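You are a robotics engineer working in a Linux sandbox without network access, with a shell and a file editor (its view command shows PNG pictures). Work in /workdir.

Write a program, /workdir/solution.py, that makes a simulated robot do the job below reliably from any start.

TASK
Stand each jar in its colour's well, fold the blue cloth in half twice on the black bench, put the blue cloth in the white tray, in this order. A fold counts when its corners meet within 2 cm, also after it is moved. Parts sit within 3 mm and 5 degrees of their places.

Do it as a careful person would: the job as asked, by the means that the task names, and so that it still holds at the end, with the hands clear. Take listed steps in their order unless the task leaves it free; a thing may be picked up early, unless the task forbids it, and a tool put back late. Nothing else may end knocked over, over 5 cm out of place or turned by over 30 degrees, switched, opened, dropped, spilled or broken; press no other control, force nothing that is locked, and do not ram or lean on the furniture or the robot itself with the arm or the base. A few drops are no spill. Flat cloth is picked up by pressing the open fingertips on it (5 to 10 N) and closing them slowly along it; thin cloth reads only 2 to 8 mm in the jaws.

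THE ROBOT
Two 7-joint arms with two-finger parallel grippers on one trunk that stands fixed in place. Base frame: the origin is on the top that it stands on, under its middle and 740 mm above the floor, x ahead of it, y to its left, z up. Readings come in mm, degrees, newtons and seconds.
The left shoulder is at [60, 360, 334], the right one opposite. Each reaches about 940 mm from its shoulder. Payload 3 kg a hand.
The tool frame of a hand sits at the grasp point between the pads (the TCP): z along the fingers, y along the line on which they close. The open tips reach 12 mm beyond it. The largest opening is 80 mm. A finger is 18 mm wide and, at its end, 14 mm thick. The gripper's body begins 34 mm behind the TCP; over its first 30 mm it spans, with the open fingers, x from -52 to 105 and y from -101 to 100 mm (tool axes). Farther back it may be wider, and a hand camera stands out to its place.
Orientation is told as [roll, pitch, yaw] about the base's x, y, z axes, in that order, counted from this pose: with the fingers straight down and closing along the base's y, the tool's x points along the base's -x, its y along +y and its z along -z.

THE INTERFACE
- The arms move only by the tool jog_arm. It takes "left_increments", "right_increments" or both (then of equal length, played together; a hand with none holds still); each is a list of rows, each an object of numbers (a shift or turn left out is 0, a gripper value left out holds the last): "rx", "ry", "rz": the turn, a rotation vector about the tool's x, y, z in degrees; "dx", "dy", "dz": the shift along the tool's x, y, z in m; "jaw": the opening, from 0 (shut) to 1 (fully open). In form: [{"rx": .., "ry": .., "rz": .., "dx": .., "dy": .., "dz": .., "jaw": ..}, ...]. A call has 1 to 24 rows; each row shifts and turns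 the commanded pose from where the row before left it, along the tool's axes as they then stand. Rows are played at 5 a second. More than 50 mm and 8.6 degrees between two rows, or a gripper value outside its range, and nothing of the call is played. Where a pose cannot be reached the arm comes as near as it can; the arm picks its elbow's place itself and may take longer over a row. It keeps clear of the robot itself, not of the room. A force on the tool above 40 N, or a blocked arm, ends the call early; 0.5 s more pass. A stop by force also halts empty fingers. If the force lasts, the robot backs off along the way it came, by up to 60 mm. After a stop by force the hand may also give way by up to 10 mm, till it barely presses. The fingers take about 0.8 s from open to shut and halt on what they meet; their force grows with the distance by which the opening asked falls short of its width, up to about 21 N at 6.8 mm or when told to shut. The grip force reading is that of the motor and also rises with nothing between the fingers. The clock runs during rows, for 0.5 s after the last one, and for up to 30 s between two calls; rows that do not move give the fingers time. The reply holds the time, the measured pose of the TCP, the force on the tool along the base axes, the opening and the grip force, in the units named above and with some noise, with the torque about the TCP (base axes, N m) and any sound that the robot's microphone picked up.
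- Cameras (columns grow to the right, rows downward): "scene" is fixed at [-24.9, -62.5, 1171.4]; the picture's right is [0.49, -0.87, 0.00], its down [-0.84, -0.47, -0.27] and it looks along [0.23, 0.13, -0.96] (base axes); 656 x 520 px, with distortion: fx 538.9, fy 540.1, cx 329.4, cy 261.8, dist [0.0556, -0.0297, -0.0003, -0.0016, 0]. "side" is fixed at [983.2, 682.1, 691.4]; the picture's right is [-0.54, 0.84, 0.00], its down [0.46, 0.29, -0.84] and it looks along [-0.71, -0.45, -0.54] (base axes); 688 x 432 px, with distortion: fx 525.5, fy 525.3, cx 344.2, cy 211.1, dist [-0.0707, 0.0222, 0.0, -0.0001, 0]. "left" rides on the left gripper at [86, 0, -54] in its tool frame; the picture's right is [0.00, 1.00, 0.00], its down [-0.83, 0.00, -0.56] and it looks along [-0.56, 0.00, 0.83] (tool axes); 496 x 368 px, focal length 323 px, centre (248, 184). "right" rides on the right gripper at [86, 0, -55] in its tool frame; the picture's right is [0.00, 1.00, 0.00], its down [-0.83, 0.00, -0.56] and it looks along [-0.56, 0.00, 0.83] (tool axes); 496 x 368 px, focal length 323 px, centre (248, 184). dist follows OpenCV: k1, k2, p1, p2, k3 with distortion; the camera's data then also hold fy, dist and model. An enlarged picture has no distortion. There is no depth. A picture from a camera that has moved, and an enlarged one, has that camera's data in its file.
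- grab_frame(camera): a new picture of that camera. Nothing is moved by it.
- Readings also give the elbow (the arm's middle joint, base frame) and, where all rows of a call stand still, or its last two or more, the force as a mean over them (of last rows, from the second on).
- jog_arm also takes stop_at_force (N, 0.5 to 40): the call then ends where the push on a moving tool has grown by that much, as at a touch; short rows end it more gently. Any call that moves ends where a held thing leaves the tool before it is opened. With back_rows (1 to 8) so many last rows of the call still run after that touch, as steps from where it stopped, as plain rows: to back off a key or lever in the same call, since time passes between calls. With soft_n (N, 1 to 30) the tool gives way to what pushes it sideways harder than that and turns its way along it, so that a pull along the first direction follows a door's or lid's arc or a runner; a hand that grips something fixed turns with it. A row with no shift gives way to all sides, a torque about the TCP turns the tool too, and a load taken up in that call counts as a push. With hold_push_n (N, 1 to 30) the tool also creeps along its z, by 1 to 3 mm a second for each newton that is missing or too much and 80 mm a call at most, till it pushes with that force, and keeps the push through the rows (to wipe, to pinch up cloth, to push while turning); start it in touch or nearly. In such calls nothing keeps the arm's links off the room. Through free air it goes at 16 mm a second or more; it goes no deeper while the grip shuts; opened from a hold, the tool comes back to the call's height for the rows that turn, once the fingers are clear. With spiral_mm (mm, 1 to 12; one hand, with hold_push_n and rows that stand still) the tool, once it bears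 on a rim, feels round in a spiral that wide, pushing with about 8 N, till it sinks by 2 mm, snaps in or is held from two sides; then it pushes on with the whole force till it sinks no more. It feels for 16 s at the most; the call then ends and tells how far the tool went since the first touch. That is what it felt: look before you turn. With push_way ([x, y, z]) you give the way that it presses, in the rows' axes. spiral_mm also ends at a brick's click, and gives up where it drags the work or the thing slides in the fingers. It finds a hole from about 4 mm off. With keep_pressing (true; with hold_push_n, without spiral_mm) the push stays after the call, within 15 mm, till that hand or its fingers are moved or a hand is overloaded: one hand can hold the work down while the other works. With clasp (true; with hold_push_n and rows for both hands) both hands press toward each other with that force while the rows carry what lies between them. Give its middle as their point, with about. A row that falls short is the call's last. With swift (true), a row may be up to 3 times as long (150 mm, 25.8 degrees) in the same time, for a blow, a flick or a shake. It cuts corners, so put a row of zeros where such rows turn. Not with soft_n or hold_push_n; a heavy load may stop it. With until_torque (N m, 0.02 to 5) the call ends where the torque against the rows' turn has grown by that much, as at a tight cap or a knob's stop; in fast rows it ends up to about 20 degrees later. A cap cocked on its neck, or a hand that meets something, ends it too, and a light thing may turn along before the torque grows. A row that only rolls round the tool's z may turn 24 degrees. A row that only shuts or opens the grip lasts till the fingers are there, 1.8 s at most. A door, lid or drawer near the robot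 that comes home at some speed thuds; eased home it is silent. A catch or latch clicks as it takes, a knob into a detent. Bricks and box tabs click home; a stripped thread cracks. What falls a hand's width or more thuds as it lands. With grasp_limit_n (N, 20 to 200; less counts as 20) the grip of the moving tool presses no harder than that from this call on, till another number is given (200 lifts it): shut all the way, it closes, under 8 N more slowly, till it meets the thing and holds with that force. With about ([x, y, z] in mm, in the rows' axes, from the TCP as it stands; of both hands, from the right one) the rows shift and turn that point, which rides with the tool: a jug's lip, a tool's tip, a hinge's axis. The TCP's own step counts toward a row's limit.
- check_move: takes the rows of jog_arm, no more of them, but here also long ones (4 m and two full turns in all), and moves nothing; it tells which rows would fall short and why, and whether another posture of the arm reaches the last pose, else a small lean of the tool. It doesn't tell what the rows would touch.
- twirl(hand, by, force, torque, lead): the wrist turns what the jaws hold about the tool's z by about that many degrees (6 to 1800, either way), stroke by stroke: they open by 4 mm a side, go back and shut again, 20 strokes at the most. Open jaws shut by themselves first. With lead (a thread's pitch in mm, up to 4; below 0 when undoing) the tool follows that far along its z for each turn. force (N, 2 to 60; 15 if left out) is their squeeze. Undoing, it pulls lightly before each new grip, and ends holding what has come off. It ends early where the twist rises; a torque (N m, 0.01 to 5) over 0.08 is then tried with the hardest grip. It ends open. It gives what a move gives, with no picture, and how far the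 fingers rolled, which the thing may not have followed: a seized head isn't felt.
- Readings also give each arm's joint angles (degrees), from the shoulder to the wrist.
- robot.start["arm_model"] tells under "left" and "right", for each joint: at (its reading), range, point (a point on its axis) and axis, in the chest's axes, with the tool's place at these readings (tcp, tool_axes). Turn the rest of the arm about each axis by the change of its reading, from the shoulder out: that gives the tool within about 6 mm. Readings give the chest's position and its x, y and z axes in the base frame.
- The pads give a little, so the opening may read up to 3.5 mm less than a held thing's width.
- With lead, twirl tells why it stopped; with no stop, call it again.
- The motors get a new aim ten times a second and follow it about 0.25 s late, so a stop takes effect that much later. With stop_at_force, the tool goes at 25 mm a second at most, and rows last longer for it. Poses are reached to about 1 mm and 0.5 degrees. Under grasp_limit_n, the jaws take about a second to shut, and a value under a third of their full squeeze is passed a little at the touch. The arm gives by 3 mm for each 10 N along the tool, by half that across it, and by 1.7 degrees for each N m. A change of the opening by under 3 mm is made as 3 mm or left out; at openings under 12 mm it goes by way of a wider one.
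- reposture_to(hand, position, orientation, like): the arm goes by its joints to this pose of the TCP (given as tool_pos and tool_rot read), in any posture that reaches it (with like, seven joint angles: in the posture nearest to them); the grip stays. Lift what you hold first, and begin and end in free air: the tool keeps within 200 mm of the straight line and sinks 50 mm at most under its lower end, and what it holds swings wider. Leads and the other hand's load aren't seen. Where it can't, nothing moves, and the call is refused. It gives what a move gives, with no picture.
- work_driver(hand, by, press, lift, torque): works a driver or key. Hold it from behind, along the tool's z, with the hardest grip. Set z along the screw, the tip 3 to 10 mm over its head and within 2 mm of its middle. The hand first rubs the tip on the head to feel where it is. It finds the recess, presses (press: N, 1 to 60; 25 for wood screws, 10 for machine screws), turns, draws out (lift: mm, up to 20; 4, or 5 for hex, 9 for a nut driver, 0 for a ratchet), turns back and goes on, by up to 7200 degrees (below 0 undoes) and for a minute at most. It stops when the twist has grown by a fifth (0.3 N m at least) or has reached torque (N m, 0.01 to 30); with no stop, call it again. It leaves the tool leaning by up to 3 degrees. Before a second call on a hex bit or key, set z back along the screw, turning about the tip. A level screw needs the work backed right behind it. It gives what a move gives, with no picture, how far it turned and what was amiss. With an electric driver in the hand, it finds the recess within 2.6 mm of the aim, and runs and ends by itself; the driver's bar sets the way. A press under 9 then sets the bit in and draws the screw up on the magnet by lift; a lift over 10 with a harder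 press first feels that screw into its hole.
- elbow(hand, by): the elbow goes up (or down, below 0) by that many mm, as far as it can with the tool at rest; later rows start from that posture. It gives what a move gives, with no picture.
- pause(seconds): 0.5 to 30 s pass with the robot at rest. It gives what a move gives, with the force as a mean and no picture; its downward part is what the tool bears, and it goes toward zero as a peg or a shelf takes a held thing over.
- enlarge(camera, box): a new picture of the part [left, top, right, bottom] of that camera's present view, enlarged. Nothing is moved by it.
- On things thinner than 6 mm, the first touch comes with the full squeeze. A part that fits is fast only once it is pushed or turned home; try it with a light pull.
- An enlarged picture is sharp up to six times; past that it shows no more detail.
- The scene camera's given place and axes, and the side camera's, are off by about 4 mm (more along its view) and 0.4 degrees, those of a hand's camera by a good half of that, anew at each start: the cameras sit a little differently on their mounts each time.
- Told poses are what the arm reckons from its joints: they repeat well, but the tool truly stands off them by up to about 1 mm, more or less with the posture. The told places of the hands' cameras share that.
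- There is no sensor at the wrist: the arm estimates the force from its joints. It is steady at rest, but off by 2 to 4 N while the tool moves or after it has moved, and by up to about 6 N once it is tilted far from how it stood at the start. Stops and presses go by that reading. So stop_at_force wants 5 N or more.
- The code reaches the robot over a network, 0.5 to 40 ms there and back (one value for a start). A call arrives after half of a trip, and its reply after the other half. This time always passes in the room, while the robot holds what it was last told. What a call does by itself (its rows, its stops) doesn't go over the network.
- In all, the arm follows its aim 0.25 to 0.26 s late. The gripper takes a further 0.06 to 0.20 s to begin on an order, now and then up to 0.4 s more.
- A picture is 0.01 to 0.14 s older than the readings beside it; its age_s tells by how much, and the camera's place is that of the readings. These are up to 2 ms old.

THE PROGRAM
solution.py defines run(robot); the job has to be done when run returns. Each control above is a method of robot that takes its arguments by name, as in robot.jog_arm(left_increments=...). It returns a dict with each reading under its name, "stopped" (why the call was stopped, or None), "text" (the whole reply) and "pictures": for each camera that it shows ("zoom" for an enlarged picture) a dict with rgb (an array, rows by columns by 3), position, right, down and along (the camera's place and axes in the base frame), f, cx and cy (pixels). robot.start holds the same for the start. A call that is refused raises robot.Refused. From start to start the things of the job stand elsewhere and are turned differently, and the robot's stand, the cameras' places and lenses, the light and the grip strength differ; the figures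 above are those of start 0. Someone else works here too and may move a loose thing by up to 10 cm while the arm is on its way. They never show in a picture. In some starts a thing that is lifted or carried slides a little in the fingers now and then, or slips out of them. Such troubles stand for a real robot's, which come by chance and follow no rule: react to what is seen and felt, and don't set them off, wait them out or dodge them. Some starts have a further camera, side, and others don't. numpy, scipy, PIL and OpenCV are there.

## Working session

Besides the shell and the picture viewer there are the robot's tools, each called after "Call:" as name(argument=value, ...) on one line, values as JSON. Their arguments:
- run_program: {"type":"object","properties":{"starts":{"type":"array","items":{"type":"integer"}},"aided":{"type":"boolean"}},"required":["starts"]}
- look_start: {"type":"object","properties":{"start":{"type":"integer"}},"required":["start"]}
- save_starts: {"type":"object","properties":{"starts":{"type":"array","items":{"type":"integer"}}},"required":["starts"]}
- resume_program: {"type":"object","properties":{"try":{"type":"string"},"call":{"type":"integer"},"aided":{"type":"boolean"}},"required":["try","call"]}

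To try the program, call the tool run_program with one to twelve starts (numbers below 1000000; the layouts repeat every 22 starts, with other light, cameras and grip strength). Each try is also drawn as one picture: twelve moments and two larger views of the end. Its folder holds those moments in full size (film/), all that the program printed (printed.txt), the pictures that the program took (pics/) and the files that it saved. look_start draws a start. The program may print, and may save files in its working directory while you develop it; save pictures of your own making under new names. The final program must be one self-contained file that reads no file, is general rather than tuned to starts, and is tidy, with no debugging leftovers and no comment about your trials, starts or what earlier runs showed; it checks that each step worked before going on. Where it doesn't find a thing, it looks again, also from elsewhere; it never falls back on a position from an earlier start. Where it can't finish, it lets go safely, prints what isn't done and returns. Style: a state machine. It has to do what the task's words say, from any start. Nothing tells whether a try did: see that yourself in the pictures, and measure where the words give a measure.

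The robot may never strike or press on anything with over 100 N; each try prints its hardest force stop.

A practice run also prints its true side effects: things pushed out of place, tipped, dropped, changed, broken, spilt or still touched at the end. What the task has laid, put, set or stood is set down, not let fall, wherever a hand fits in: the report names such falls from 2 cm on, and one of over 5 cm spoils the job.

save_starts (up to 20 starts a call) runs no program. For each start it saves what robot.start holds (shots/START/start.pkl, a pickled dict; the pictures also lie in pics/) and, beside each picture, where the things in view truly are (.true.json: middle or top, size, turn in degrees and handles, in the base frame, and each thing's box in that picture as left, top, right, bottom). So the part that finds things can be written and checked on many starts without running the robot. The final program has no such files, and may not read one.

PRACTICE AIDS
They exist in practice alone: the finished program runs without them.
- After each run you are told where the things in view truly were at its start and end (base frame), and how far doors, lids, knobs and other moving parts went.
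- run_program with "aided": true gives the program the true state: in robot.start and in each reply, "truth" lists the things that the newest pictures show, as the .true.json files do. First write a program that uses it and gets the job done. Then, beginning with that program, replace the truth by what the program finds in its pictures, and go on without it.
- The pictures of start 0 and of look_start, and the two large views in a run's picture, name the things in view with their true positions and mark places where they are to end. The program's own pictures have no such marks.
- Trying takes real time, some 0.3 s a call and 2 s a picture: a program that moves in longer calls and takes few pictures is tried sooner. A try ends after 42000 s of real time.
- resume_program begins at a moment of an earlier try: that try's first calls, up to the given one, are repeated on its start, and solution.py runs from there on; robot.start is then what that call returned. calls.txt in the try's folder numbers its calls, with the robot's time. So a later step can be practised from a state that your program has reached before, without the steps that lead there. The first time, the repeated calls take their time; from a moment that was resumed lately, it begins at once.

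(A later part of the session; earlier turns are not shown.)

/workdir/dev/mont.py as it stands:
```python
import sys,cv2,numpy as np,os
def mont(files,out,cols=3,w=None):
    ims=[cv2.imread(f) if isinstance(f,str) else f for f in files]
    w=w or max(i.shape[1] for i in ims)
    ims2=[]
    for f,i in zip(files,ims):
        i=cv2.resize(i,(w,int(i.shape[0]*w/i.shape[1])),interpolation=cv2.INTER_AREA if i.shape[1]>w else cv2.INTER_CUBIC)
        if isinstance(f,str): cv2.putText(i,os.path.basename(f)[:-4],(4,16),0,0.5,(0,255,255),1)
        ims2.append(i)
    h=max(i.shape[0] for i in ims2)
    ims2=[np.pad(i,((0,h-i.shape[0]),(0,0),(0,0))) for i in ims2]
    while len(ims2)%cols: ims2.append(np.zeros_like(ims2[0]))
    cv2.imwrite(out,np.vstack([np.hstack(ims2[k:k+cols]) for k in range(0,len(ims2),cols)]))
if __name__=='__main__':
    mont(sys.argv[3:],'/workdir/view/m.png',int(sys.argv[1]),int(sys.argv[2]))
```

Call:
run_program(starts=[0,2,4,9,13,18,20,21], aided=true)

```text
start 0: the program ran to its end; ended at 28 s after 94 calls; force stops 0; side effects: none; picture: runs/006_start0/film.png
truly, at the start (base frame, mm): rough paste jar middle [458.0, -19.0, 22.0], turned 77.0 degrees; coarse paste jar middle [306.0, 77.0, 22.0], turned -15.0 degrees; medium paste jar middle [220.0, -320.0, 22.0], turned -169.0 degrees; fine paste jar middle [330.0, -69.0, 22.0], turned 76.0 degrees; blue cloth middle [294.0, 280.0, 19.0], its own corners [[286.0, 163.0, 1.0], [239.0, 288.0, 1.0], [284.0, 389.0, 1.0], [322.0, 305.0, 61.0]], 26% lying open; black bench top [150.0, 200.0, 0.0], turned 90.0 degrees; tray top [339.0, 538.0, 4.0], turned 101.0 degrees; white tray middle [339.0, 538.0, 15.0], turned 101.0 degrees; paste holder middle [200.0, -120.0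, 12.0], turned 90.0 degrees
truly, at the end (base frame, mm): rough paste jar middle [458.0, -19.0, 22.0], turned 77.0 degrees; coarse paste jar middle [306.0, 77.0, 22.0], turned -15.0 degrees; medium paste jar middle [220.0, -320.0, 22.0], turned -169.0 degrees; fine paste jar middle [330.0, -69.0, 22.0], turned 76.0 degrees; blue cloth middle [294.0, 280.0, 19.0], its own corners [[286.0, 163.0, 1.0], [239.0, 288.0, 1.0], [284.0, 389.0, 1.0], [322.0, 305.0, 61.0]], 26% lying open; black bench top [150.0, 200.0, 0.0], turned 90.0 degrees; tray top [339.0, 538.0, 4.0], turned 101.0 degrees; paste holder middle [200.0, -120.0, 12.0], turned 90.0 degrees

start 2: the program ran to its end; ended at 25 s after 94 calls; force stops 0; side effects: none; picture: runs/006_start2/film.png
truly, at the start (base frame, mm): rough paste jar middle [489.0, -231.0, 22.0], turned -152.0 degrees; coarse paste jar middle [383.0, -220.0, 22.0], turned 175.0 degrees; medium paste jar middle [315.0, -358.0, 22.0], turned 173.0 degrees; fine paste jar middle [324.0, -114.0, 22.0], turned 96.0 degrees; blue cloth middle [288.0, 226.0, 20.0], its own corners [[326.0, 103.0, 1.0], [266.0, 227.0, 1.0], [322.0, 335.0, 3.0], [256.0, 296.0, 43.0]], 21% lying open; black bench top [150.0, 150.0, 0.0], turned 90.0 degrees; tray top [296.0, 463.0, 4.0], turned 105.0 degrees; paste holder middle [200.0, -170.0, 12.0], turned 90.0 degrees
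truly, at the end (base frame, mm): rough paste jar middle [489.0, -231.0, 22.0], turned -152.0 degrees; coarse paste jar middle [383.0, -220.0, 22.0], turned 175.0 degrees; medium paste jar middle [315.0, -358.0, 22.0], turned 173.0 degrees; fine paste jar middle [324.0, -114.0, 22.0], turned 96.0 degrees; blue cloth middle [288.0, 226.0, 20.0], its own corners [[326.0, 103.0, 1.0], [266.0, 227.0, 1.0], [322.0, 335.0, 3.0], [256.0, 296.0, 43.0]], 21% lying open; black bench top [150.0, 150.0, 0.0], turned 90.0 degrees; tray top [296.0, 463.0, 4.0], turned 105.0 degrees; paste holder middle [200.0, -170.0, 12.0], turned 90.0 degrees

start 4: the program ran to its end; ended at 32 s after 94 calls; force stops 0; side effects: none; picture: runs/006_start4/film.png
truly, at the start (base frame, mm): rough paste jar middle [246.0, 75.0, 23.0], turned -139.0 degrees; coarse paste jar middle [296.0, -350.0, 22.0], turned -60.0 degrees; medium paste jar middle [317.0, 22.0, 22.0], turned -111.0 degrees; fine paste jar middle [426.0, -206.0, 22.0], turned 172.0 degrees; blue cloth middle [266.0, 177.0, 20.0], its own corners [[261.0, 82.0, 1.0], [228.0, 200.0, 1.0], [238.0, 293.0, 1.0], [267.0, 243.0, 26.0]], 24% lying open; black bench top [150.0, 150.0, 0.0], turned 90.0 degrees; tray top [305.0, 498.0, 4.0], turned 55.0 degrees
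truly, at the end (base frame, mm): rough paste jar middle [246.0, 75.0, 23.0], turned -139.0 degrees; coarse paste jar middle [296.0, -350.0, 22.0], turned -60.0 degrees; medium paste jar middle [317.0, 22.0, 22.0], turned -111.0 degrees; fine paste jar middle [426.0, -206.0, 22.0], turned 172.0 degrees; blue cloth middle [266.0, 177.0, 20.0], its own corners [[261.0, 82.0, 1.0], [228.0, 200.0, 1.0], [238.0, 293.0, 1.0], [267.0, 243.0, 26.0]], 24% lying open; black bench top [150.0, 150.0, 0.0], turned 90.0 degrees; tray top [305.0, 498.0, 4.0], turned 55.0 degrees; paste holder middle [200.0, -170.0, 12.0], turned 90.0 degrees

start 9: the program ran to its end; ended at 27 s after 94 calls; force stops 0; side effects: none; picture: runs/006_start9/film.png
truly, at the start (base frame, mm): rough paste jar middle [392.0, -279.0, 22.0], turned -111.0 degrees; coarse paste jar middle [370.0, -60.0, 22.0], turned -22.0 degrees; medium paste jar middle [212.0, 140.0, 22.0], turned -49.0 degrees; fine paste jar middle [316.0, -295.0, 22.0], turned -88.0 degrees; blue cloth middle [299.0, 249.0, 21.0], its own corners [[330.0, 136.0, 1.0], [271.0, 260.0, 1.0], [300.0, 352.0, 1.0], [256.0, 278.0, 39.0]], 19% lying open; black bench top [150.0, 200.0, 0.0], turned 90.0 degrees; tray top [237.0, 580.0, 4.0], turned 106.0 degrees
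truly, at the end (base frame, mm): rough paste jar middle [392.0, -279.0, 22.0], turned -111.0 degrees; coarse paste jar middle [370.0, -60.0, 22.0], turned -22.0 degrees; medium paste jar middle [212.0, 140.0, 22.0], turned -49.0 degrees; fine paste jar middle [316.0, -295.0, 22.0], turned -88.0 degrees; blue cloth middle [299.0, 249.0, 21.0], its own corners [[330.0, 136.0, 1.0], [271.0, 260.0, 1.0], [300.0, 352.0, 1.0], [256.0, 278.0, 39.0]], 19% lying open; black bench top [150.0, 200.0, 0.0], turned 90.0 degrees; tray top [237.0, 580.0, 4.0], turned 106.0 degrees; paste holder middle [200.0, -120.0, 12.0], turned 90.0 degrees

start 13: the program ran to its end; ended at 27 s after 94 calls; force stops 0; side effects: none; picture: runs/006_start13/film.png
truly, at the start (base frame, mm): rough paste jar middle [379.0, -88.0, 22.0], turned 0.0 degrees; coarse paste jar middle [198.0, -287.0, 22.0], turned -145.0 degrees; medium paste jar middle [334.0, -218.0, 22.0], turned -38.0 degrees; fine paste jar middle [310.0, -38.0, 22.0], turned -144.0 degrees; blue cloth middle [327.0, 195.0, 24.0], its own corners [[317.0, 86.0, 1.0], [287.0, 211.0, 1.0], [361.0, 308.0, 1.0], [311.0, 187.0, 51.0]], 20% lying open; black bench top [150.0, 200.0, 0.0], turned 90.0 degrees; tray top [363.0, 520.0, 4.0], turned 82.0 degrees; white tray middle [363.0, 520.0, 15.0], turned 82.0 degrees
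truly, at the end (base frame, mm): rough paste jar middle [379.0, -88.0, 22.0], turned 0.0 degrees; coarse paste jar middle [198.0, -287.0, 22.0], turned -145.0 degrees; medium paste jar middle [334.0, -218.0, 22.0], turned -38.0 degrees; fine paste jar middle [310.0, -38.0, 22.0], turned -144.0 degrees; blue cloth middle [327.0, 195.0, 24.0], its own corners [[317.0, 86.0, 1.0], [287.0, 211.0, 1.0], [361.0, 308.0, 1.0], [311.0, 187.0, 51.0]], 20% lying open; black bench top [150.0, 200.0, 0.0], turned 90.0 degrees; tray top [363.0, 520.0, 4.0], turned 82.0 degrees; paste holder middle [200.0, -120.0, 12.0], turned 90.0 degrees

start 18: the program ran to its end; ended at 31 s after 94 calls; force stops 0; side effects: none; picture: runs/006_start18/film.png
truly, at the start (base frame, mm): rough paste jar middle [277.0, -219.0, 22.0], turned -94.0 degrees; coarse paste jar middle [246.0, -307.0, 22.0], turned -79.0 degrees; medium paste jar middle [454.0, 29.0, 22.0], turned 46.0 degrees; fine paste jar middle [166.0, 131.0, 22.0], turned 53.0 degrees; blue cloth middle [359.0, 218.0, 21.0], its own corners [[336.0, 104.0, 1.0], [309.0, 231.0, 3.0], [375.0, 321.0, 1.0], [329.0, 242.0, 58.0]], 19% lying open; black bench top [150.0, 200.0, 0.0], turned 90.0 degrees; tray top [297.0, 576.0, 4.0], turned 87.0 degrees; white tray middle [297.0, 576.0, 15.0], turned 87.0 degrees
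truly, at the end (base frame, mm): rough paste jar middle [277.0, -219.0, 22.0], turned -94.0 degrees; coarse paste jar middle [246.0, -307.0, 22.0], turned -79.0 degrees; medium paste jar middle [454.0, 29.0, 22.0], turned 46.0 degrees; fine paste jar middle [166.0, 131.0, 22.0], turned 53.0 degrees; blue cloth middle [359.0, 218.0, 21.0], its own corners [[336.0, 104.0, 1.0], [309.0, 231.0, 3.0], [375.0, 321.0, 1.0], [329.0, 242.0, 58.0]], 19% lying open; black bench top [150.0, 200.0, 0.0], turned 90.0 degrees; tray top [297.0, 576.0, 4.0], turned 87.0 degrees; paste holder middle [200.0, -120.0, 12.0], turned 90.0 degrees

start 20: the program ran to its end; ended at 32 s after 94 calls; force stops 0; side effects: none; picture: runs/006_start20/film.png
truly, at the start (base frame, mm): rough paste jar middle [357.0, -147.0, 22.0], turned -139.0 degrees; coarse paste jar middle [343.0, 45.0, 22.0], turned 163.0 degrees; medium paste jar middle [212.0, -279.0, 22.0], turned -179.0 degrees; fine paste jar middle [438.0, 53.0, 22.0], turned -173.0 degrees; blue cloth middle [300.0, 273.0, 23.0], its own corners [[308.0, 160.0, 3.0], [275.0, 294.0, 1.0], [338.0, 380.0, 1.0], [261.0, 310.0, 43.0]], 19% lying open; black bench top [150.0, 200.0, 0.0], turned 90.0 degrees; tray top [327.0, 533.0, 4.0], turned 80.0 degrees; white tray middle [327.0, 533.0, 15.0], turned 80.0 degrees
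truly, at the end (base frame, mm): rough paste jar middle [357.0, -147.0, 22.0], turned -139.0 degrees; coarse paste jar middle [343.0, 45.0, 22.0], turned 163.0 degrees; medium paste jar middle [212.0, -279.0, 22.0], turned -179.0 degrees; fine paste jar middle [438.0, 53.0, 22.0], turned -173.0 degrees; blue cloth middle [300.0, 273.0, 23.0], its own corners [[308.0, 160.0, 3.0], [275.0, 294.0, 1.0], [338.0, 380.0, 1.0], [261.0, 310.0, 43.0]], 19% lying open; black bench top [150.0, 200.0, 0.0], turned 90.0 degrees; tray top [327.0, 533.0, 4.0], turned 80.0 degrees; paste holder middle [200.0, -120.0, 12.0], turned 90.0 degrees

start 21: the program ran to its end; ended at 25 s after 94 calls; force stops 0; side effects: none; picture: runs/006_start21/film.png
truly, at the start (base frame, mm): rough paste jar middle [357.0, -109.0, 22.0], turned 41.0 degrees; coarse paste jar middle [362.0, -319.0, 22.0], turned 70.0 degrees; medium paste jar middle [335.0, -24.0, 22.0], turned 173.0 degrees; fine paste jar middle [479.0, -167.0, 22.0], turned 72.0 degrees; blue cloth middle [354.0, 251.0, 27.0], its own corners [[350.0, 123.0, 1.0], [336.0, 265.0, 1.0], [414.0, 336.0, 1.0], [335.0, 333.0, 32.0]], 19% lying open; black bench top [150.0, 200.0, 0.0], turned 90.0 degrees; tray top [370.0, 554.0, 4.0], turned 81.0 degrees; white tray middle [370.0, 554.0, 15.0], turned 81.0 degrees
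truly, at the end (base frame, mm): rough paste jar middle [357.0, -109.0, 22.0], turned 41.0 degrees; coarse paste jar middle [362.0, -319.0, 22.0], turned 70.0 degrees; medium paste jar middle [335.0, -24.0, 22.0], turned 173.0 degrees; fine paste jar middle [479.0, -167.0, 22.0], turned 72.0 degrees; blue cloth middle [354.0, 251.0, 27.0], its own corners [[350.0, 123.0, 1.0], [336.0, 265.0, 1.0], [414.0, 336.0, 1.0], [335.0, 333.0, 32.0]], 19% lying open; black bench top [150.0, 200.0, 0.0], turned 90.0 degrees; tray top [370.0, 554.0, 4.0], turned 81.0 degrees; paste holder middle [200.0, -120.0, 12.0], turned 90.0 degrees
```

```bash
cd /workdir; head -3 runs/006_start0/log.txt;  grep calib runs/006_start2/log.txt; cat runs/006_*/log.txt | grep -v calib | python3 -c "
import sys,re,collections
D=collections.OrderedDict()
for l in sys.stdin:
    m=re.match(r'(\w+) .*?\[(.*?)\] (\d+) (-?\d+) (.*)',l)
    t=m[5]
    c='.' if 'fall short' not in t else ('B' if 'body' in t else 'O' if 'other' in t else 'J' if 'joint' in t else 'R' if 'reach' in t else '?')
    D.setdefault((m[1],m[2]),{})[(m[3],m[4])]=c
for k,v in sorted(D.items()):
    s=''.join(v.values())
    if set(s)!={'.'}: print(k,s)
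"
```

```text
right rough paste jar [458.0, -19.0] 0 -45 every row is in reach
right rough paste jar [458.0, -19.0] 0 0 every row is in reach
right rough paste jar [458.0, -19.0] 0 45 every row is in reach
calib [ 233. -170.  134.] [233.3, -170.3, 134.5] [0.1, 30.1, -0.1] [55.1, -332.0, 659.1]
calib [ 211. -122.  109.] [210.6, -121.6, 108.8] [0.1, 20.1, 60.2] [66.1, -307.9, 656.0]
calib [ 199. -124.  111.] [198.7, -124.1, 111.3] [-0.3, 9.9, 100.0] [25.0, -336.1, 658.3]
calib [ 239. -164.  161.] [239.1, -163.4, 161.7] [-0.6, 34.1, -20.5] [33.0, -347.0, 659.1]
('left', '166.0, 131.0') OOOO
('left', '198.0, -287.0') OOOO
('left', '200, -210.0') ..B.
('left', '200, -260.0') .BBB
('left', '212.0, -279.0') OOOO
('left', '220.0, -320.0') OOOO
('left', '246.0, -307.0') .B.B
('left', '330.0, -69.0') OOOO
('right', '198.0, -287.0') JJJJBJJJ
('right', '200, -210.0') JOJOO...
('right', '200, -260.0') JJJJJOJO
('right', '212.0, -279.0') JJJJBBJJ
('right', '220.0, -320.0') BBBBBBJB
('right', '246.0, -307.0') OBBJB..B
('right', '277.0, -219.0') ..OO....
('right', '296.0, -350.0') BBBB...B
('right', '315.0, -358.0') BBBB...B
```

```bash
cd /workdir; cat runs/006_*/log.txt | grep 'fall short' | sed -E 's/ paste jar//; s/(left|right) hand would fall short://' | cut -c1-250 | awk 'NR%4==0' | head -30; python3 - <<'EOF'
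import sys,glob,pickle;sys.path.insert(0,'dev')
from mont import mont
f=[]
for s in (0,4,18):
    D=pickle.load(open(f'runs/006_start{s}/data.pkl','rb'))
    f+=[D[i][2]['rgb'][:,:,::-1].copy() for i in (0,1,3,6,7,9)]
mont(f,'view/m.png',6,330)
EOF
```

```text
right medium [220.0, -320.0] 0 90  row 1, 2 (row 1: the arm would meet the robot's body; short by 89.0 mm and 22.0 degrees; no clear posture reaches the last pose from here)
right medium [220.0, -320.0] 20 90  row 1, 2 (row 1: the arm would meet the robot's body; short by 61.0 mm and 14.0 degrees; no clear posture reaches the last pose from here; it does with the tool turned by [-21.0, 20.0, -7.0] degrees about the base 
right well [200, -210.0] 0 90  row 1, 2 (row 1: the arm would meet the robot's body; short by 58.0 mm and 16.0 degrees; another posture of the arm reaches the last pose)
left medium [220.0, -320.0] 0 -45  row 1, 2 (row 1: the arm would meet the other arm; short by 356.0 mm and 0.0 degrees; no clear posture reaches the last pose from here)
left fine [330.0, -69.0] 0 -45  row 1, 2 (row 1: the arm would meet the other arm; short by 73.0 mm and 0.0 degrees; no clear posture reaches the last pose from here; it does with the tool turned by [-11.0, 11.0, 0.0] degrees about the base axes)
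left well [200, -210.0] 0 -45  row 1, 2 (row 1: the arm would meet the other arm; short by 269.0 mm and 0.0 degrees; no clear posture reaches the last pose from here)
left well [200, -30.0] 0 -45  row 1, 2 (row 1: the arm would meet the other arm; short by 81.0 mm and 0.0 degrees; no clear posture reaches the last pose from here; it does with the tool turned by [0.0, 15.0, 0.0] degrees about the base axes)
right coarse [198.0, -287.0] 0 45  row 1, 2 (row 1: joint 2, 4 at its end (1 is at the shoulder); short by 82.0 mm and 12.0 degrees; no clear posture reaches the last pose from here)
right coarse [198.0, -287.0] 20 45  row 1, 2 (row 1: joint 2, 4 at its end (1 is at the shoulder); short by 25.0 mm and 3.0 degrees; no clear posture reaches the last pose from here; it does with the tool turned by [-11.0, 11.0, 0.0] degrees about th
right well [200, -210.0] 0 45  row 1, 2 (row 1: joint 2, 4 at its end (1 is at the shoulder); short by 47.0 mm and 8.0 degrees; no clear posture reaches the last pose from here; it does with the tool turned by [-11.0, 11.0, 0.0] degrees about the bas
left coarse [198.0, -287.0] 0 -90  row 1, 2 (row 1: the arm would meet the other arm; short by 49.0 mm and 5.0 degrees; no clear posture reaches the last pose from here)
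right rough [277.0, -219.0] 0 45  row 1 (row 1: joint 4 at its end (1 is at the shoulder); short by 4.0 mm and 1.0 degrees; another posture of the arm reaches the last pose)
right coarse [246.0, -307.0] 0 45  row 1, 2 (row 1: the arm would meet the robot's body; short by 62.0 mm and 10.0 degrees; another posture of the arm reaches the last pose)
right well [200, -210.0] 0 -45  row 1, 2 (row 1: joint 4 at its end (1 is at the shoulder); short by 57.0 mm and 9.0 degrees; no clear posture reaches the last pose from here; it does with the tool turned by [-11.0, 11.0, 0.0] degrees about the base 
right well [200, -210.0] 20 -45  row 1, 2 (row 1: joint 4 at its end (1 is at the shoulder); short by 43.0 mm and 6.0 degrees; no clear posture reaches the last pose from here; it does with the tool turned by [-10.0, 10.0, 5.0] degrees about the base
left fine [166.0, 131.0] 0 -90  row 1 (row 1: joint 4 at its end (1 is at the shoulder); short by 11.0 mm and 2.0 degrees; another posture of the arm reaches the last pose)
right medium [315.0, -358.0] 0 -45  row 1, 2 (row 1: the arm would meet the robot's body; short by 16.0 mm and 2.0 degrees; another posture of the arm reaches the last pose)
right medium [315.0, -358.0] 20 90  row 2 (row 2: the arm would meet the robot's body; short by 65.0 mm and 0.0 degrees; another posture of the arm reaches the last pose)
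right well [200, -260.0] 0 90  row 1, 2 (row 1: joint 2, 4 at its end (1 is at the shoulder); short by 68.0 mm and 18.0 degrees; no clear posture reaches the last pose from here; it does with the tool turned by [-15.0, 0.0, 0.0] degrees about the bas
right well [200, -260.0] 20 90  row 1, 2 (row 1: joint 2, 4 at its end (1 is at the shoulder); short by 31.0 mm and 8.0 degrees; another posture of the arm reaches the last pose)
right medium [212.0, -279.0] 0 -45  row 1, 2 (row 1: joint 2, 4 at its end (1 is at the shoulder); short by 75.0 mm and 11.0 degrees; no clear posture reaches the last pose from here; it does with the tool turned by [-21.0, 21.0, 0.0] degrees about t
right medium [212.0, -279.0] 20 -45  row 1, 2 (row 1: the arm would meet the robot's body; short by 51.0 mm and 7.0 degrees; no clear posture reaches the last pose from here; it does with the tool turned by [-20.0, 20.0, 10.0] degrees about the base 
right well [200, -210.0] 0 -45  row 1, 2 (row 1: joint 4 at its end (1 is at the shoulder); short by 57.0 mm and 9.0 degrees; no clear posture reaches the last pose from here; it does with the tool turned by [-11.0, 11.0, 0.0] degrees about the base 
right well [200, -210.0] 20 -45  row 1, 2 (row 1: joint 4 at its end (1 is at the shoulder); short by 43.0 mm and 6.0 degrees; another posture of the arm reaches the last pose)
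left medium [212.0, -279.0] 0 0  row 1, 2 (row 1: the arm would meet the other arm; short by 31.0 mm and 3.0 degrees; no clear posture reaches the last pose from here; it does with the tool turned by [-30.0, 0.0, 0.0] degrees about the base axes)
right well [200, -210.0] 0 45  row 1, 2 (row 1: joint 2, 4 at its end (1 is at the shoulder); short by 47.0 mm and 8.0 degrees; no clear posture reaches the last pose from here; it does with the tool turned by [-11.0, 11.0, 0.0] degrees about the bas
right coarse [296.0, -350.0] 0 -45  row 1, 2 (row 1: the arm would meet the robot's body; short by 38.0 mm and 6.0 degrees; another posture of the arm reaches the last pose)
right coarse [296.0, -350.0] 20 90  row 1, 2 (row 1: the arm would meet the robot's body; short by 22.0 mm and 6.0 degrees; another posture of the arm reaches the last pose)
right well [200, -260.0] 0 90  row 1, 2 (row 1: joint 2, 4 at its end (1 is at the shoulder); short by 68.0 mm and 18.0 degrees; no clear posture reaches the last pose from here; it does with the tool turned by [-11.0, 11.0, 0.0] degrees about the ba
right well [200, -260.0] 20 90  row 1, 2 (row 1: joint 2, 4 at its end (1 is at the shoulder); short by 31.0 mm and 8.0 degrees; another posture of the arm reaches the last pose)
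```

View /workdir/view/m.png

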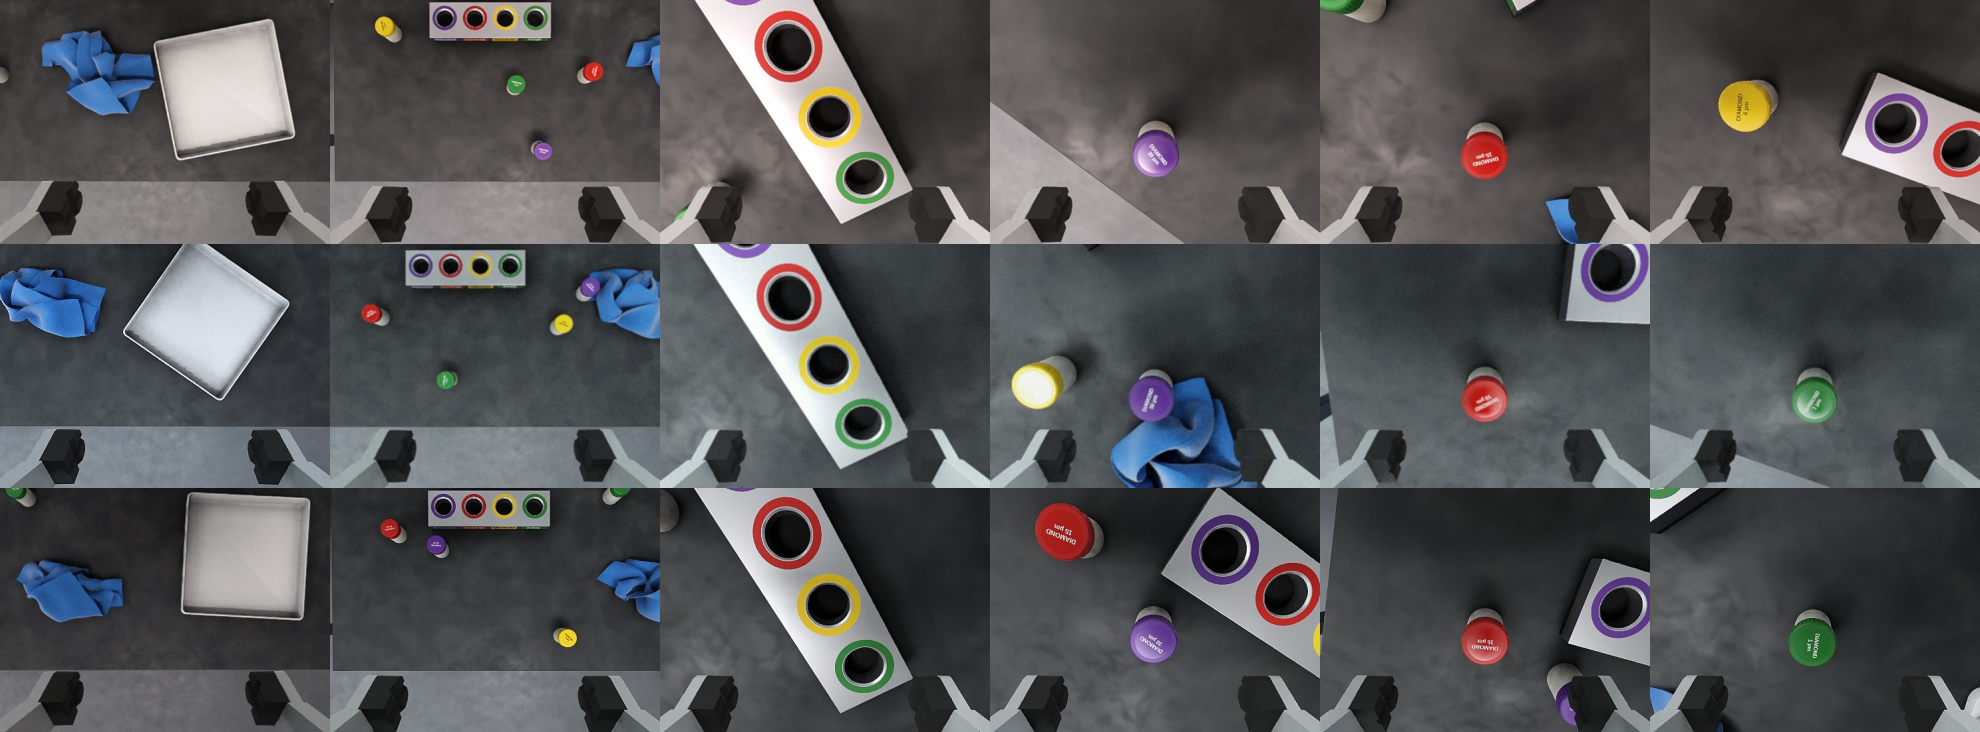

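```bash
cd /workdir; cat > dev/t_col.py <<'EOF'
import sys,glob,pickle,cv2,numpy as np
def proj(pic,P):
    d=np.atleast_2d(P)-pic['position']; z=d@pic['along']
    return np.c_[pic['cx']+pic['f']*(d@pic['right'])/z,pic['cy']+pic['f']*(d@pic['down'])/z]
import collections
S=collections.defaultdict(list)
for f in sorted(glob.glob('runs/006_*/data.pkl')):
    D=pickle.load(open(f,'rb'))
    for tag,c,pic,pose,truth in D:
        rgb=pic['rgb'].astype(np.float32)
        px=rgb.reshape(-1,3); sat=(px.max(1)-px.min(1))/(px.max(1)+1); g=px[(sat<0.35)&(px.max(1)>30)&(px.max(1)<235)]
        gain=np.median(g/g.mean(1,keepdims=True),axis=0)
        if tag=='survey': print(f[5:16],c,gain.round(2),np.median(px,axis=0))
        hsv=cv2.cvtColor(rgb/gain/255,cv2.COLOR_RGB2HSV)
        for t in truth:
            a=np.linspace(0,6.28,24)
            if 'jar' in t['name']: L=[(t['name'][:6],np.array(t['centre'])+np.c_[13*np.cos(a),13*np.sin(a),22+0*a])]
            elif 'holder' in t['name']: L=[('ring%d'%k,np.array(t['centre'])+np.c_[21.5*np.cos(a),60*k-90+21.5*np.sin(a),12+0*a]) for k in range(4)]
            else: continue
            for n,P in L:
                uv=proj(pic,P).round().astype(int)
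                if uv.min()<0 or uv[:,0].max()>495 or uv[:,1].max()>270: continue
                S[n].append(np.median(hsv[uv[:,1],uv[:,0]]+np.where((hsv[uv[:,1],uv[:,0],0]>330)[:,None],[-360,0,0],0),axis=0))
        m=(hsv[...,1]>0.45)&(abs(hsv[...,0]-212)<25)&(hsv[...,2]>0.12)
        if m.sum()>3000: S['cloth'].append(np.percentile(hsv[m],50,axis=0)); S['cloth_hi'].append(np.percentile(hsv[m],99,axis=0))
        S['bench'].append(np.percentile(hsv[hsv[...,2]<0.4],90,axis=0))
for k,v in S.items(): print(k,len(v),np.percentile(v,[0,5,50,95,100],axis=0).T.round(2).tolist())
EOF
python3 dev/t_col.py
```

```text
006_start0/ left [1.03 0.99 0.98] [76. 77. 77.]
006_start0/ right [1.04 0.98 0.98] [78. 74. 72.]
006_start13 left [1.01 0.99 1.01] [86. 89. 91.]
006_start13 right [0.99 0.99 1.02] [84. 85. 88.]
006_start18 left [1.01 0.99 1.01] [55. 57. 59.]
006_start18 right [0.97 1.   1.03] [60. 62. 64.]
006_start2/ left [0.97 0.99 1.04] [78. 83. 89.]
006_start2/ right [0.98 0.98 1.04] [61. 62. 66.]
006_start20 left [0.96 1.01 1.04] [53. 58. 60.]
006_start20 right [0.96 1.01 1.03] [52. 55. 56.]
006_start21 left [1.03 1.   0.97] [57. 58. 57.]
006_start21 right [1.01 1.01 0.98] [56. 56. 54.]
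006_start4/ left [0.93 1.   1.07] [69. 78. 84.]
006_start4/ right [0.94 1.01 1.05] [67. 73. 76.]
006_start9/ left [0.9 1.  1.1] [50. 58. 64.]
006_start9/ right [0.92 0.99 1.1 ] [50. 54. 60.]
cloth 17 [[210.77, 211.42, 213.95, 215.27, 215.83], [0.64, 0.64, 0.68, 0.73, 0.74], [0.34, 0.47, 0.58, 0.8, 0.82]]
cloth_hi 17 [[219.32, 219.52, 221.37, 224.71, 225.68], [0.8, 0.82, 0.89, 1.0, 1.0], [0.63, 0.65, 0.75, 0.9, 0.91]]
bench 80 [[279.76, 291.62, 314.76, 329.8, 338.3], [0.04, 0.04, 0.06, 0.09, 0.1], [0.26, 0.28, 0.34, 0.38, 0.38]]
rough  19 [[269.32, 269.72, 271.45, 273.81, 275.35], [0.18, 0.32, 0.48, 0.62, 0.63], [0.48, 0.5, 0.59, 0.8, 0.89]]
coarse 18 [[1.28, 1.45, 1.87, 2.35, 2.42], [0.55, 0.59, 0.79, 0.83, 0.84], [0.62, 0.65, 0.73, 0.8, 0.82]]
medium 18 [[46.48, 46.54, 49.12, 52.54, 52.91], [0.38, 0.63, 0.81, 0.87, 0.88], [0.74, 0.79, 0.86, 1.0, 1.01]]
fine p 16 [[119.91, 119.98, 122.85, 124.09, 124.49], [0.34, 0.34, 0.5, 0.61, 0.61], [0.39, 0.41, 0.51, 0.65, 0.67]]
ring0 31 [[43.66, 69.26, 266.91, 271.16, 271.43], [0.03, 0.03, 0.15, 0.51, 0.55], [0.36, 0.45, 0.58, 0.69, 0.82]]
ring1 33 [[0.08, 0.66, 1.75, 23.77, 206.68], [0.03, 0.05, 0.33, 0.74, 0.76], [0.5, 0.53, 0.67, 0.83, 0.9]]
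ring2 40 [[28.46, 43.52, 48.15, 57.71, 130.62], [0.04, 0.05, 0.36, 0.73, 0.82], [0.55, 0.59, 0.83, 0.99, 1.0]]
ring3 25 [[59.44, 80.62, 121.9, 140.7, 164.68], [0.03, 0.03, 0.11, 0.47, 0.48], [0.41, 0.45, 0.6, 0.74, 0.79]]
```

```bash
cd /workdir; cat > dev/t_cal.py <<'EOF'
import sys,glob,pickle,cv2,numpy as np
from scipy.optimize import least_squares
from scipy.spatial.transform import Rotation as Rot
HUE=dict(purple=271,red=2,yellow=49,green=123,blue=214)
def masks(pic):
    rgb=cv2.GaussianBlur(pic['rgb'].astype(np.float32),(0,0),0.6)
    px=rgb.reshape(-1,3); sat=(px.max(1)-px.min(1))/(px.max(1)+1); g=px[(sat<0.35)&(px.max(1)>30)&(px.max(1)<235)]
    gain=np.median(g/g.mean(1,keepdims=True),axis=0)
    hsv=cv2.cvtColor(rgb/gain/255,cv2.COLOR_RGB2HSV)
    return {k:((abs((hsv[...,0]-h+180)%360-180)<22)&(hsv[...,1]>0.25)&(hsv[...,1]*hsv[...,2]>0.09)) for k,h in HUE.items()}
def cam(pic,c=np.zeros(6)):
    A=np.c_[pic['right'],pic['down'],pic['along']]
    return pic['position']+A@c[:3],A@Rot.from_rotvec(c[3:],degrees=True).as_matrix()
def proj(pic,P,c=np.zeros(6)):
    o,A=cam(pic,c); d=(np.atleast_2d(P)-o)@A
    return np.c_[pic['cx']+pic['f']*d[:,0]/d[:,2],pic['cy']+pic['f']*d[:,1]/d[:,2]]
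def back(pic,uv,z,c=np.zeros(6)):
    o,A=cam(pic,c); d=np.c_[(uv[:,0]-pic['cx'])/pic['f'],(uv[:,1]-pic['cy'])/pic['f'],np.ones(len(uv))]@A.T
    return o+d*((z-o[2])/d[:,2])[:,None]
def circ(P):
    A=np.c_[2*P,np.ones(len(P))]; s=np.linalg.lstsq(A,(P**2).sum(1),rcond=None)[0]; r=np.sqrt(s[2]+s[:2]@s[:2]); return s[:2],r,np.std(np.linalg.norm(P-s[:2],axis=1))
for f in sorted(glob.glob('runs/006_*/data.pkl')):
    D=pickle.load(open(f,'rb')); obs=[]
    for tag,c,pic,pose,truth in D[1:6]:
        M=masks(pic)
        for k,col in enumerate(list(HUE)[:4]):
            cs,_=cv2.findContours(M[col].astype(np.uint8),cv2.RETR_EXTERNAL,cv2.CHAIN_APPROX_NONE)
            for ct in cs:
                ct=ct[:,0].astype(float)+0.5
                if len(ct)<60 or ct.min()<1 or ct[:,0].max()>495 or ct[:,1].max()>367: continue
                ce,r,e=circ(back(pic,ct,24)[:,:2])
                if 21.5<r<26 and e<0.6: obs.append((k,pic,proj(pic,[*ce,24])[0],ce,r))
    def res(x):
        W=np.c_[x[6:].reshape(4,2),np.full(4,24)]
        return np.r_[np.concatenate([(proj(pic,W[k],x[:6])[0]-uv)*np.linalg.norm(pic['position']-W[k])/323/0.5 for k,pic,uv,_,_ in obs]),x[:3]/2.2,x[3:6]/0.22]
    W0=np.array([np.mean([o[3] for o in obs if o[0]==k],axis=0) for k in range(4)])
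    s=least_squares(res,np.r_[np.zeros(6),W0.ravel()])
    print(f[5:16],len(obs),'r %.1f'%np.mean([o[4] for o in obs]),'rms %.2f->%.2f'%(np.sqrt(np.mean(res(np.r_[np.zeros(6),W0.ravel()])[:-6]**2))*.5,np.sqrt(np.mean(s.fun[:-6]**2))*.5),s.x[:6].round(2),s.x[6:].round(1))
EOF
python3 dev/t_cal.py
```

```text
006_start0/ 17 r 24.3 rms 0.75->0.17 [-0.1  -1.07  2.16 -0.16 -0.15 -0.06] [ 196.4 -211.1  196.3 -151.   196.3  -90.9  196.4  -30.9]
006_start13 17 r 23.7 rms 0.32->0.16 [-0.53 -0.63 -0.83 -0.09 -0.01  0.02] [ 196.7 -209.9  196.5 -150.1  196.1  -90.5  196.   -30.7]
006_start18 17 r 24.8 rms 0.69->0.13 [ 0.68 -0.62  3.59 -0.   -0.04 -0.02] [ 195.6 -210.   195.6 -149.9  195.5  -89.6  195.6  -29.2]
006_start2/ 17 r 24.1 rms 1.66->0.19 [ 1.94  0.58 -0.05 -0.15  0.33  0.07] [ 195.2 -260.2  195.2 -200.4  195.1 -140.7  195.2  -80.9]
006_start20 17 r 24.4 rms 1.70->0.07 [ 1.32  2.86  1.29 -0.07  0.12  0.08] [ 196.1 -210.4  196.4 -150.1  196.5  -90.   196.8  -29.9]
006_start21 17 r 24.5 rms 1.41->0.13 [-2.08 -0.84  3.16 -0.04 -0.16 -0.18] [ 195.9 -209.9  195.7 -149.8  195.5  -89.8  195.5  -29.5]
006_start4/ 17 r 23.6 rms 1.71->0.19 [ 0.37 -1.8  -3.66  0.23 -0.12  0.06] [ 195.9 -259.2  195.9 -199.2  195.8 -139.1  195.8  -79.1]
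006_start9/ 17 r 23.5 rms 1.31->0.09 [-0.25  0.21 -5.04  0.21 -0.   -0.04] [ 196.4 -210.6  196.5 -150.7  196.6  -90.9  196.7  -31.2]
```

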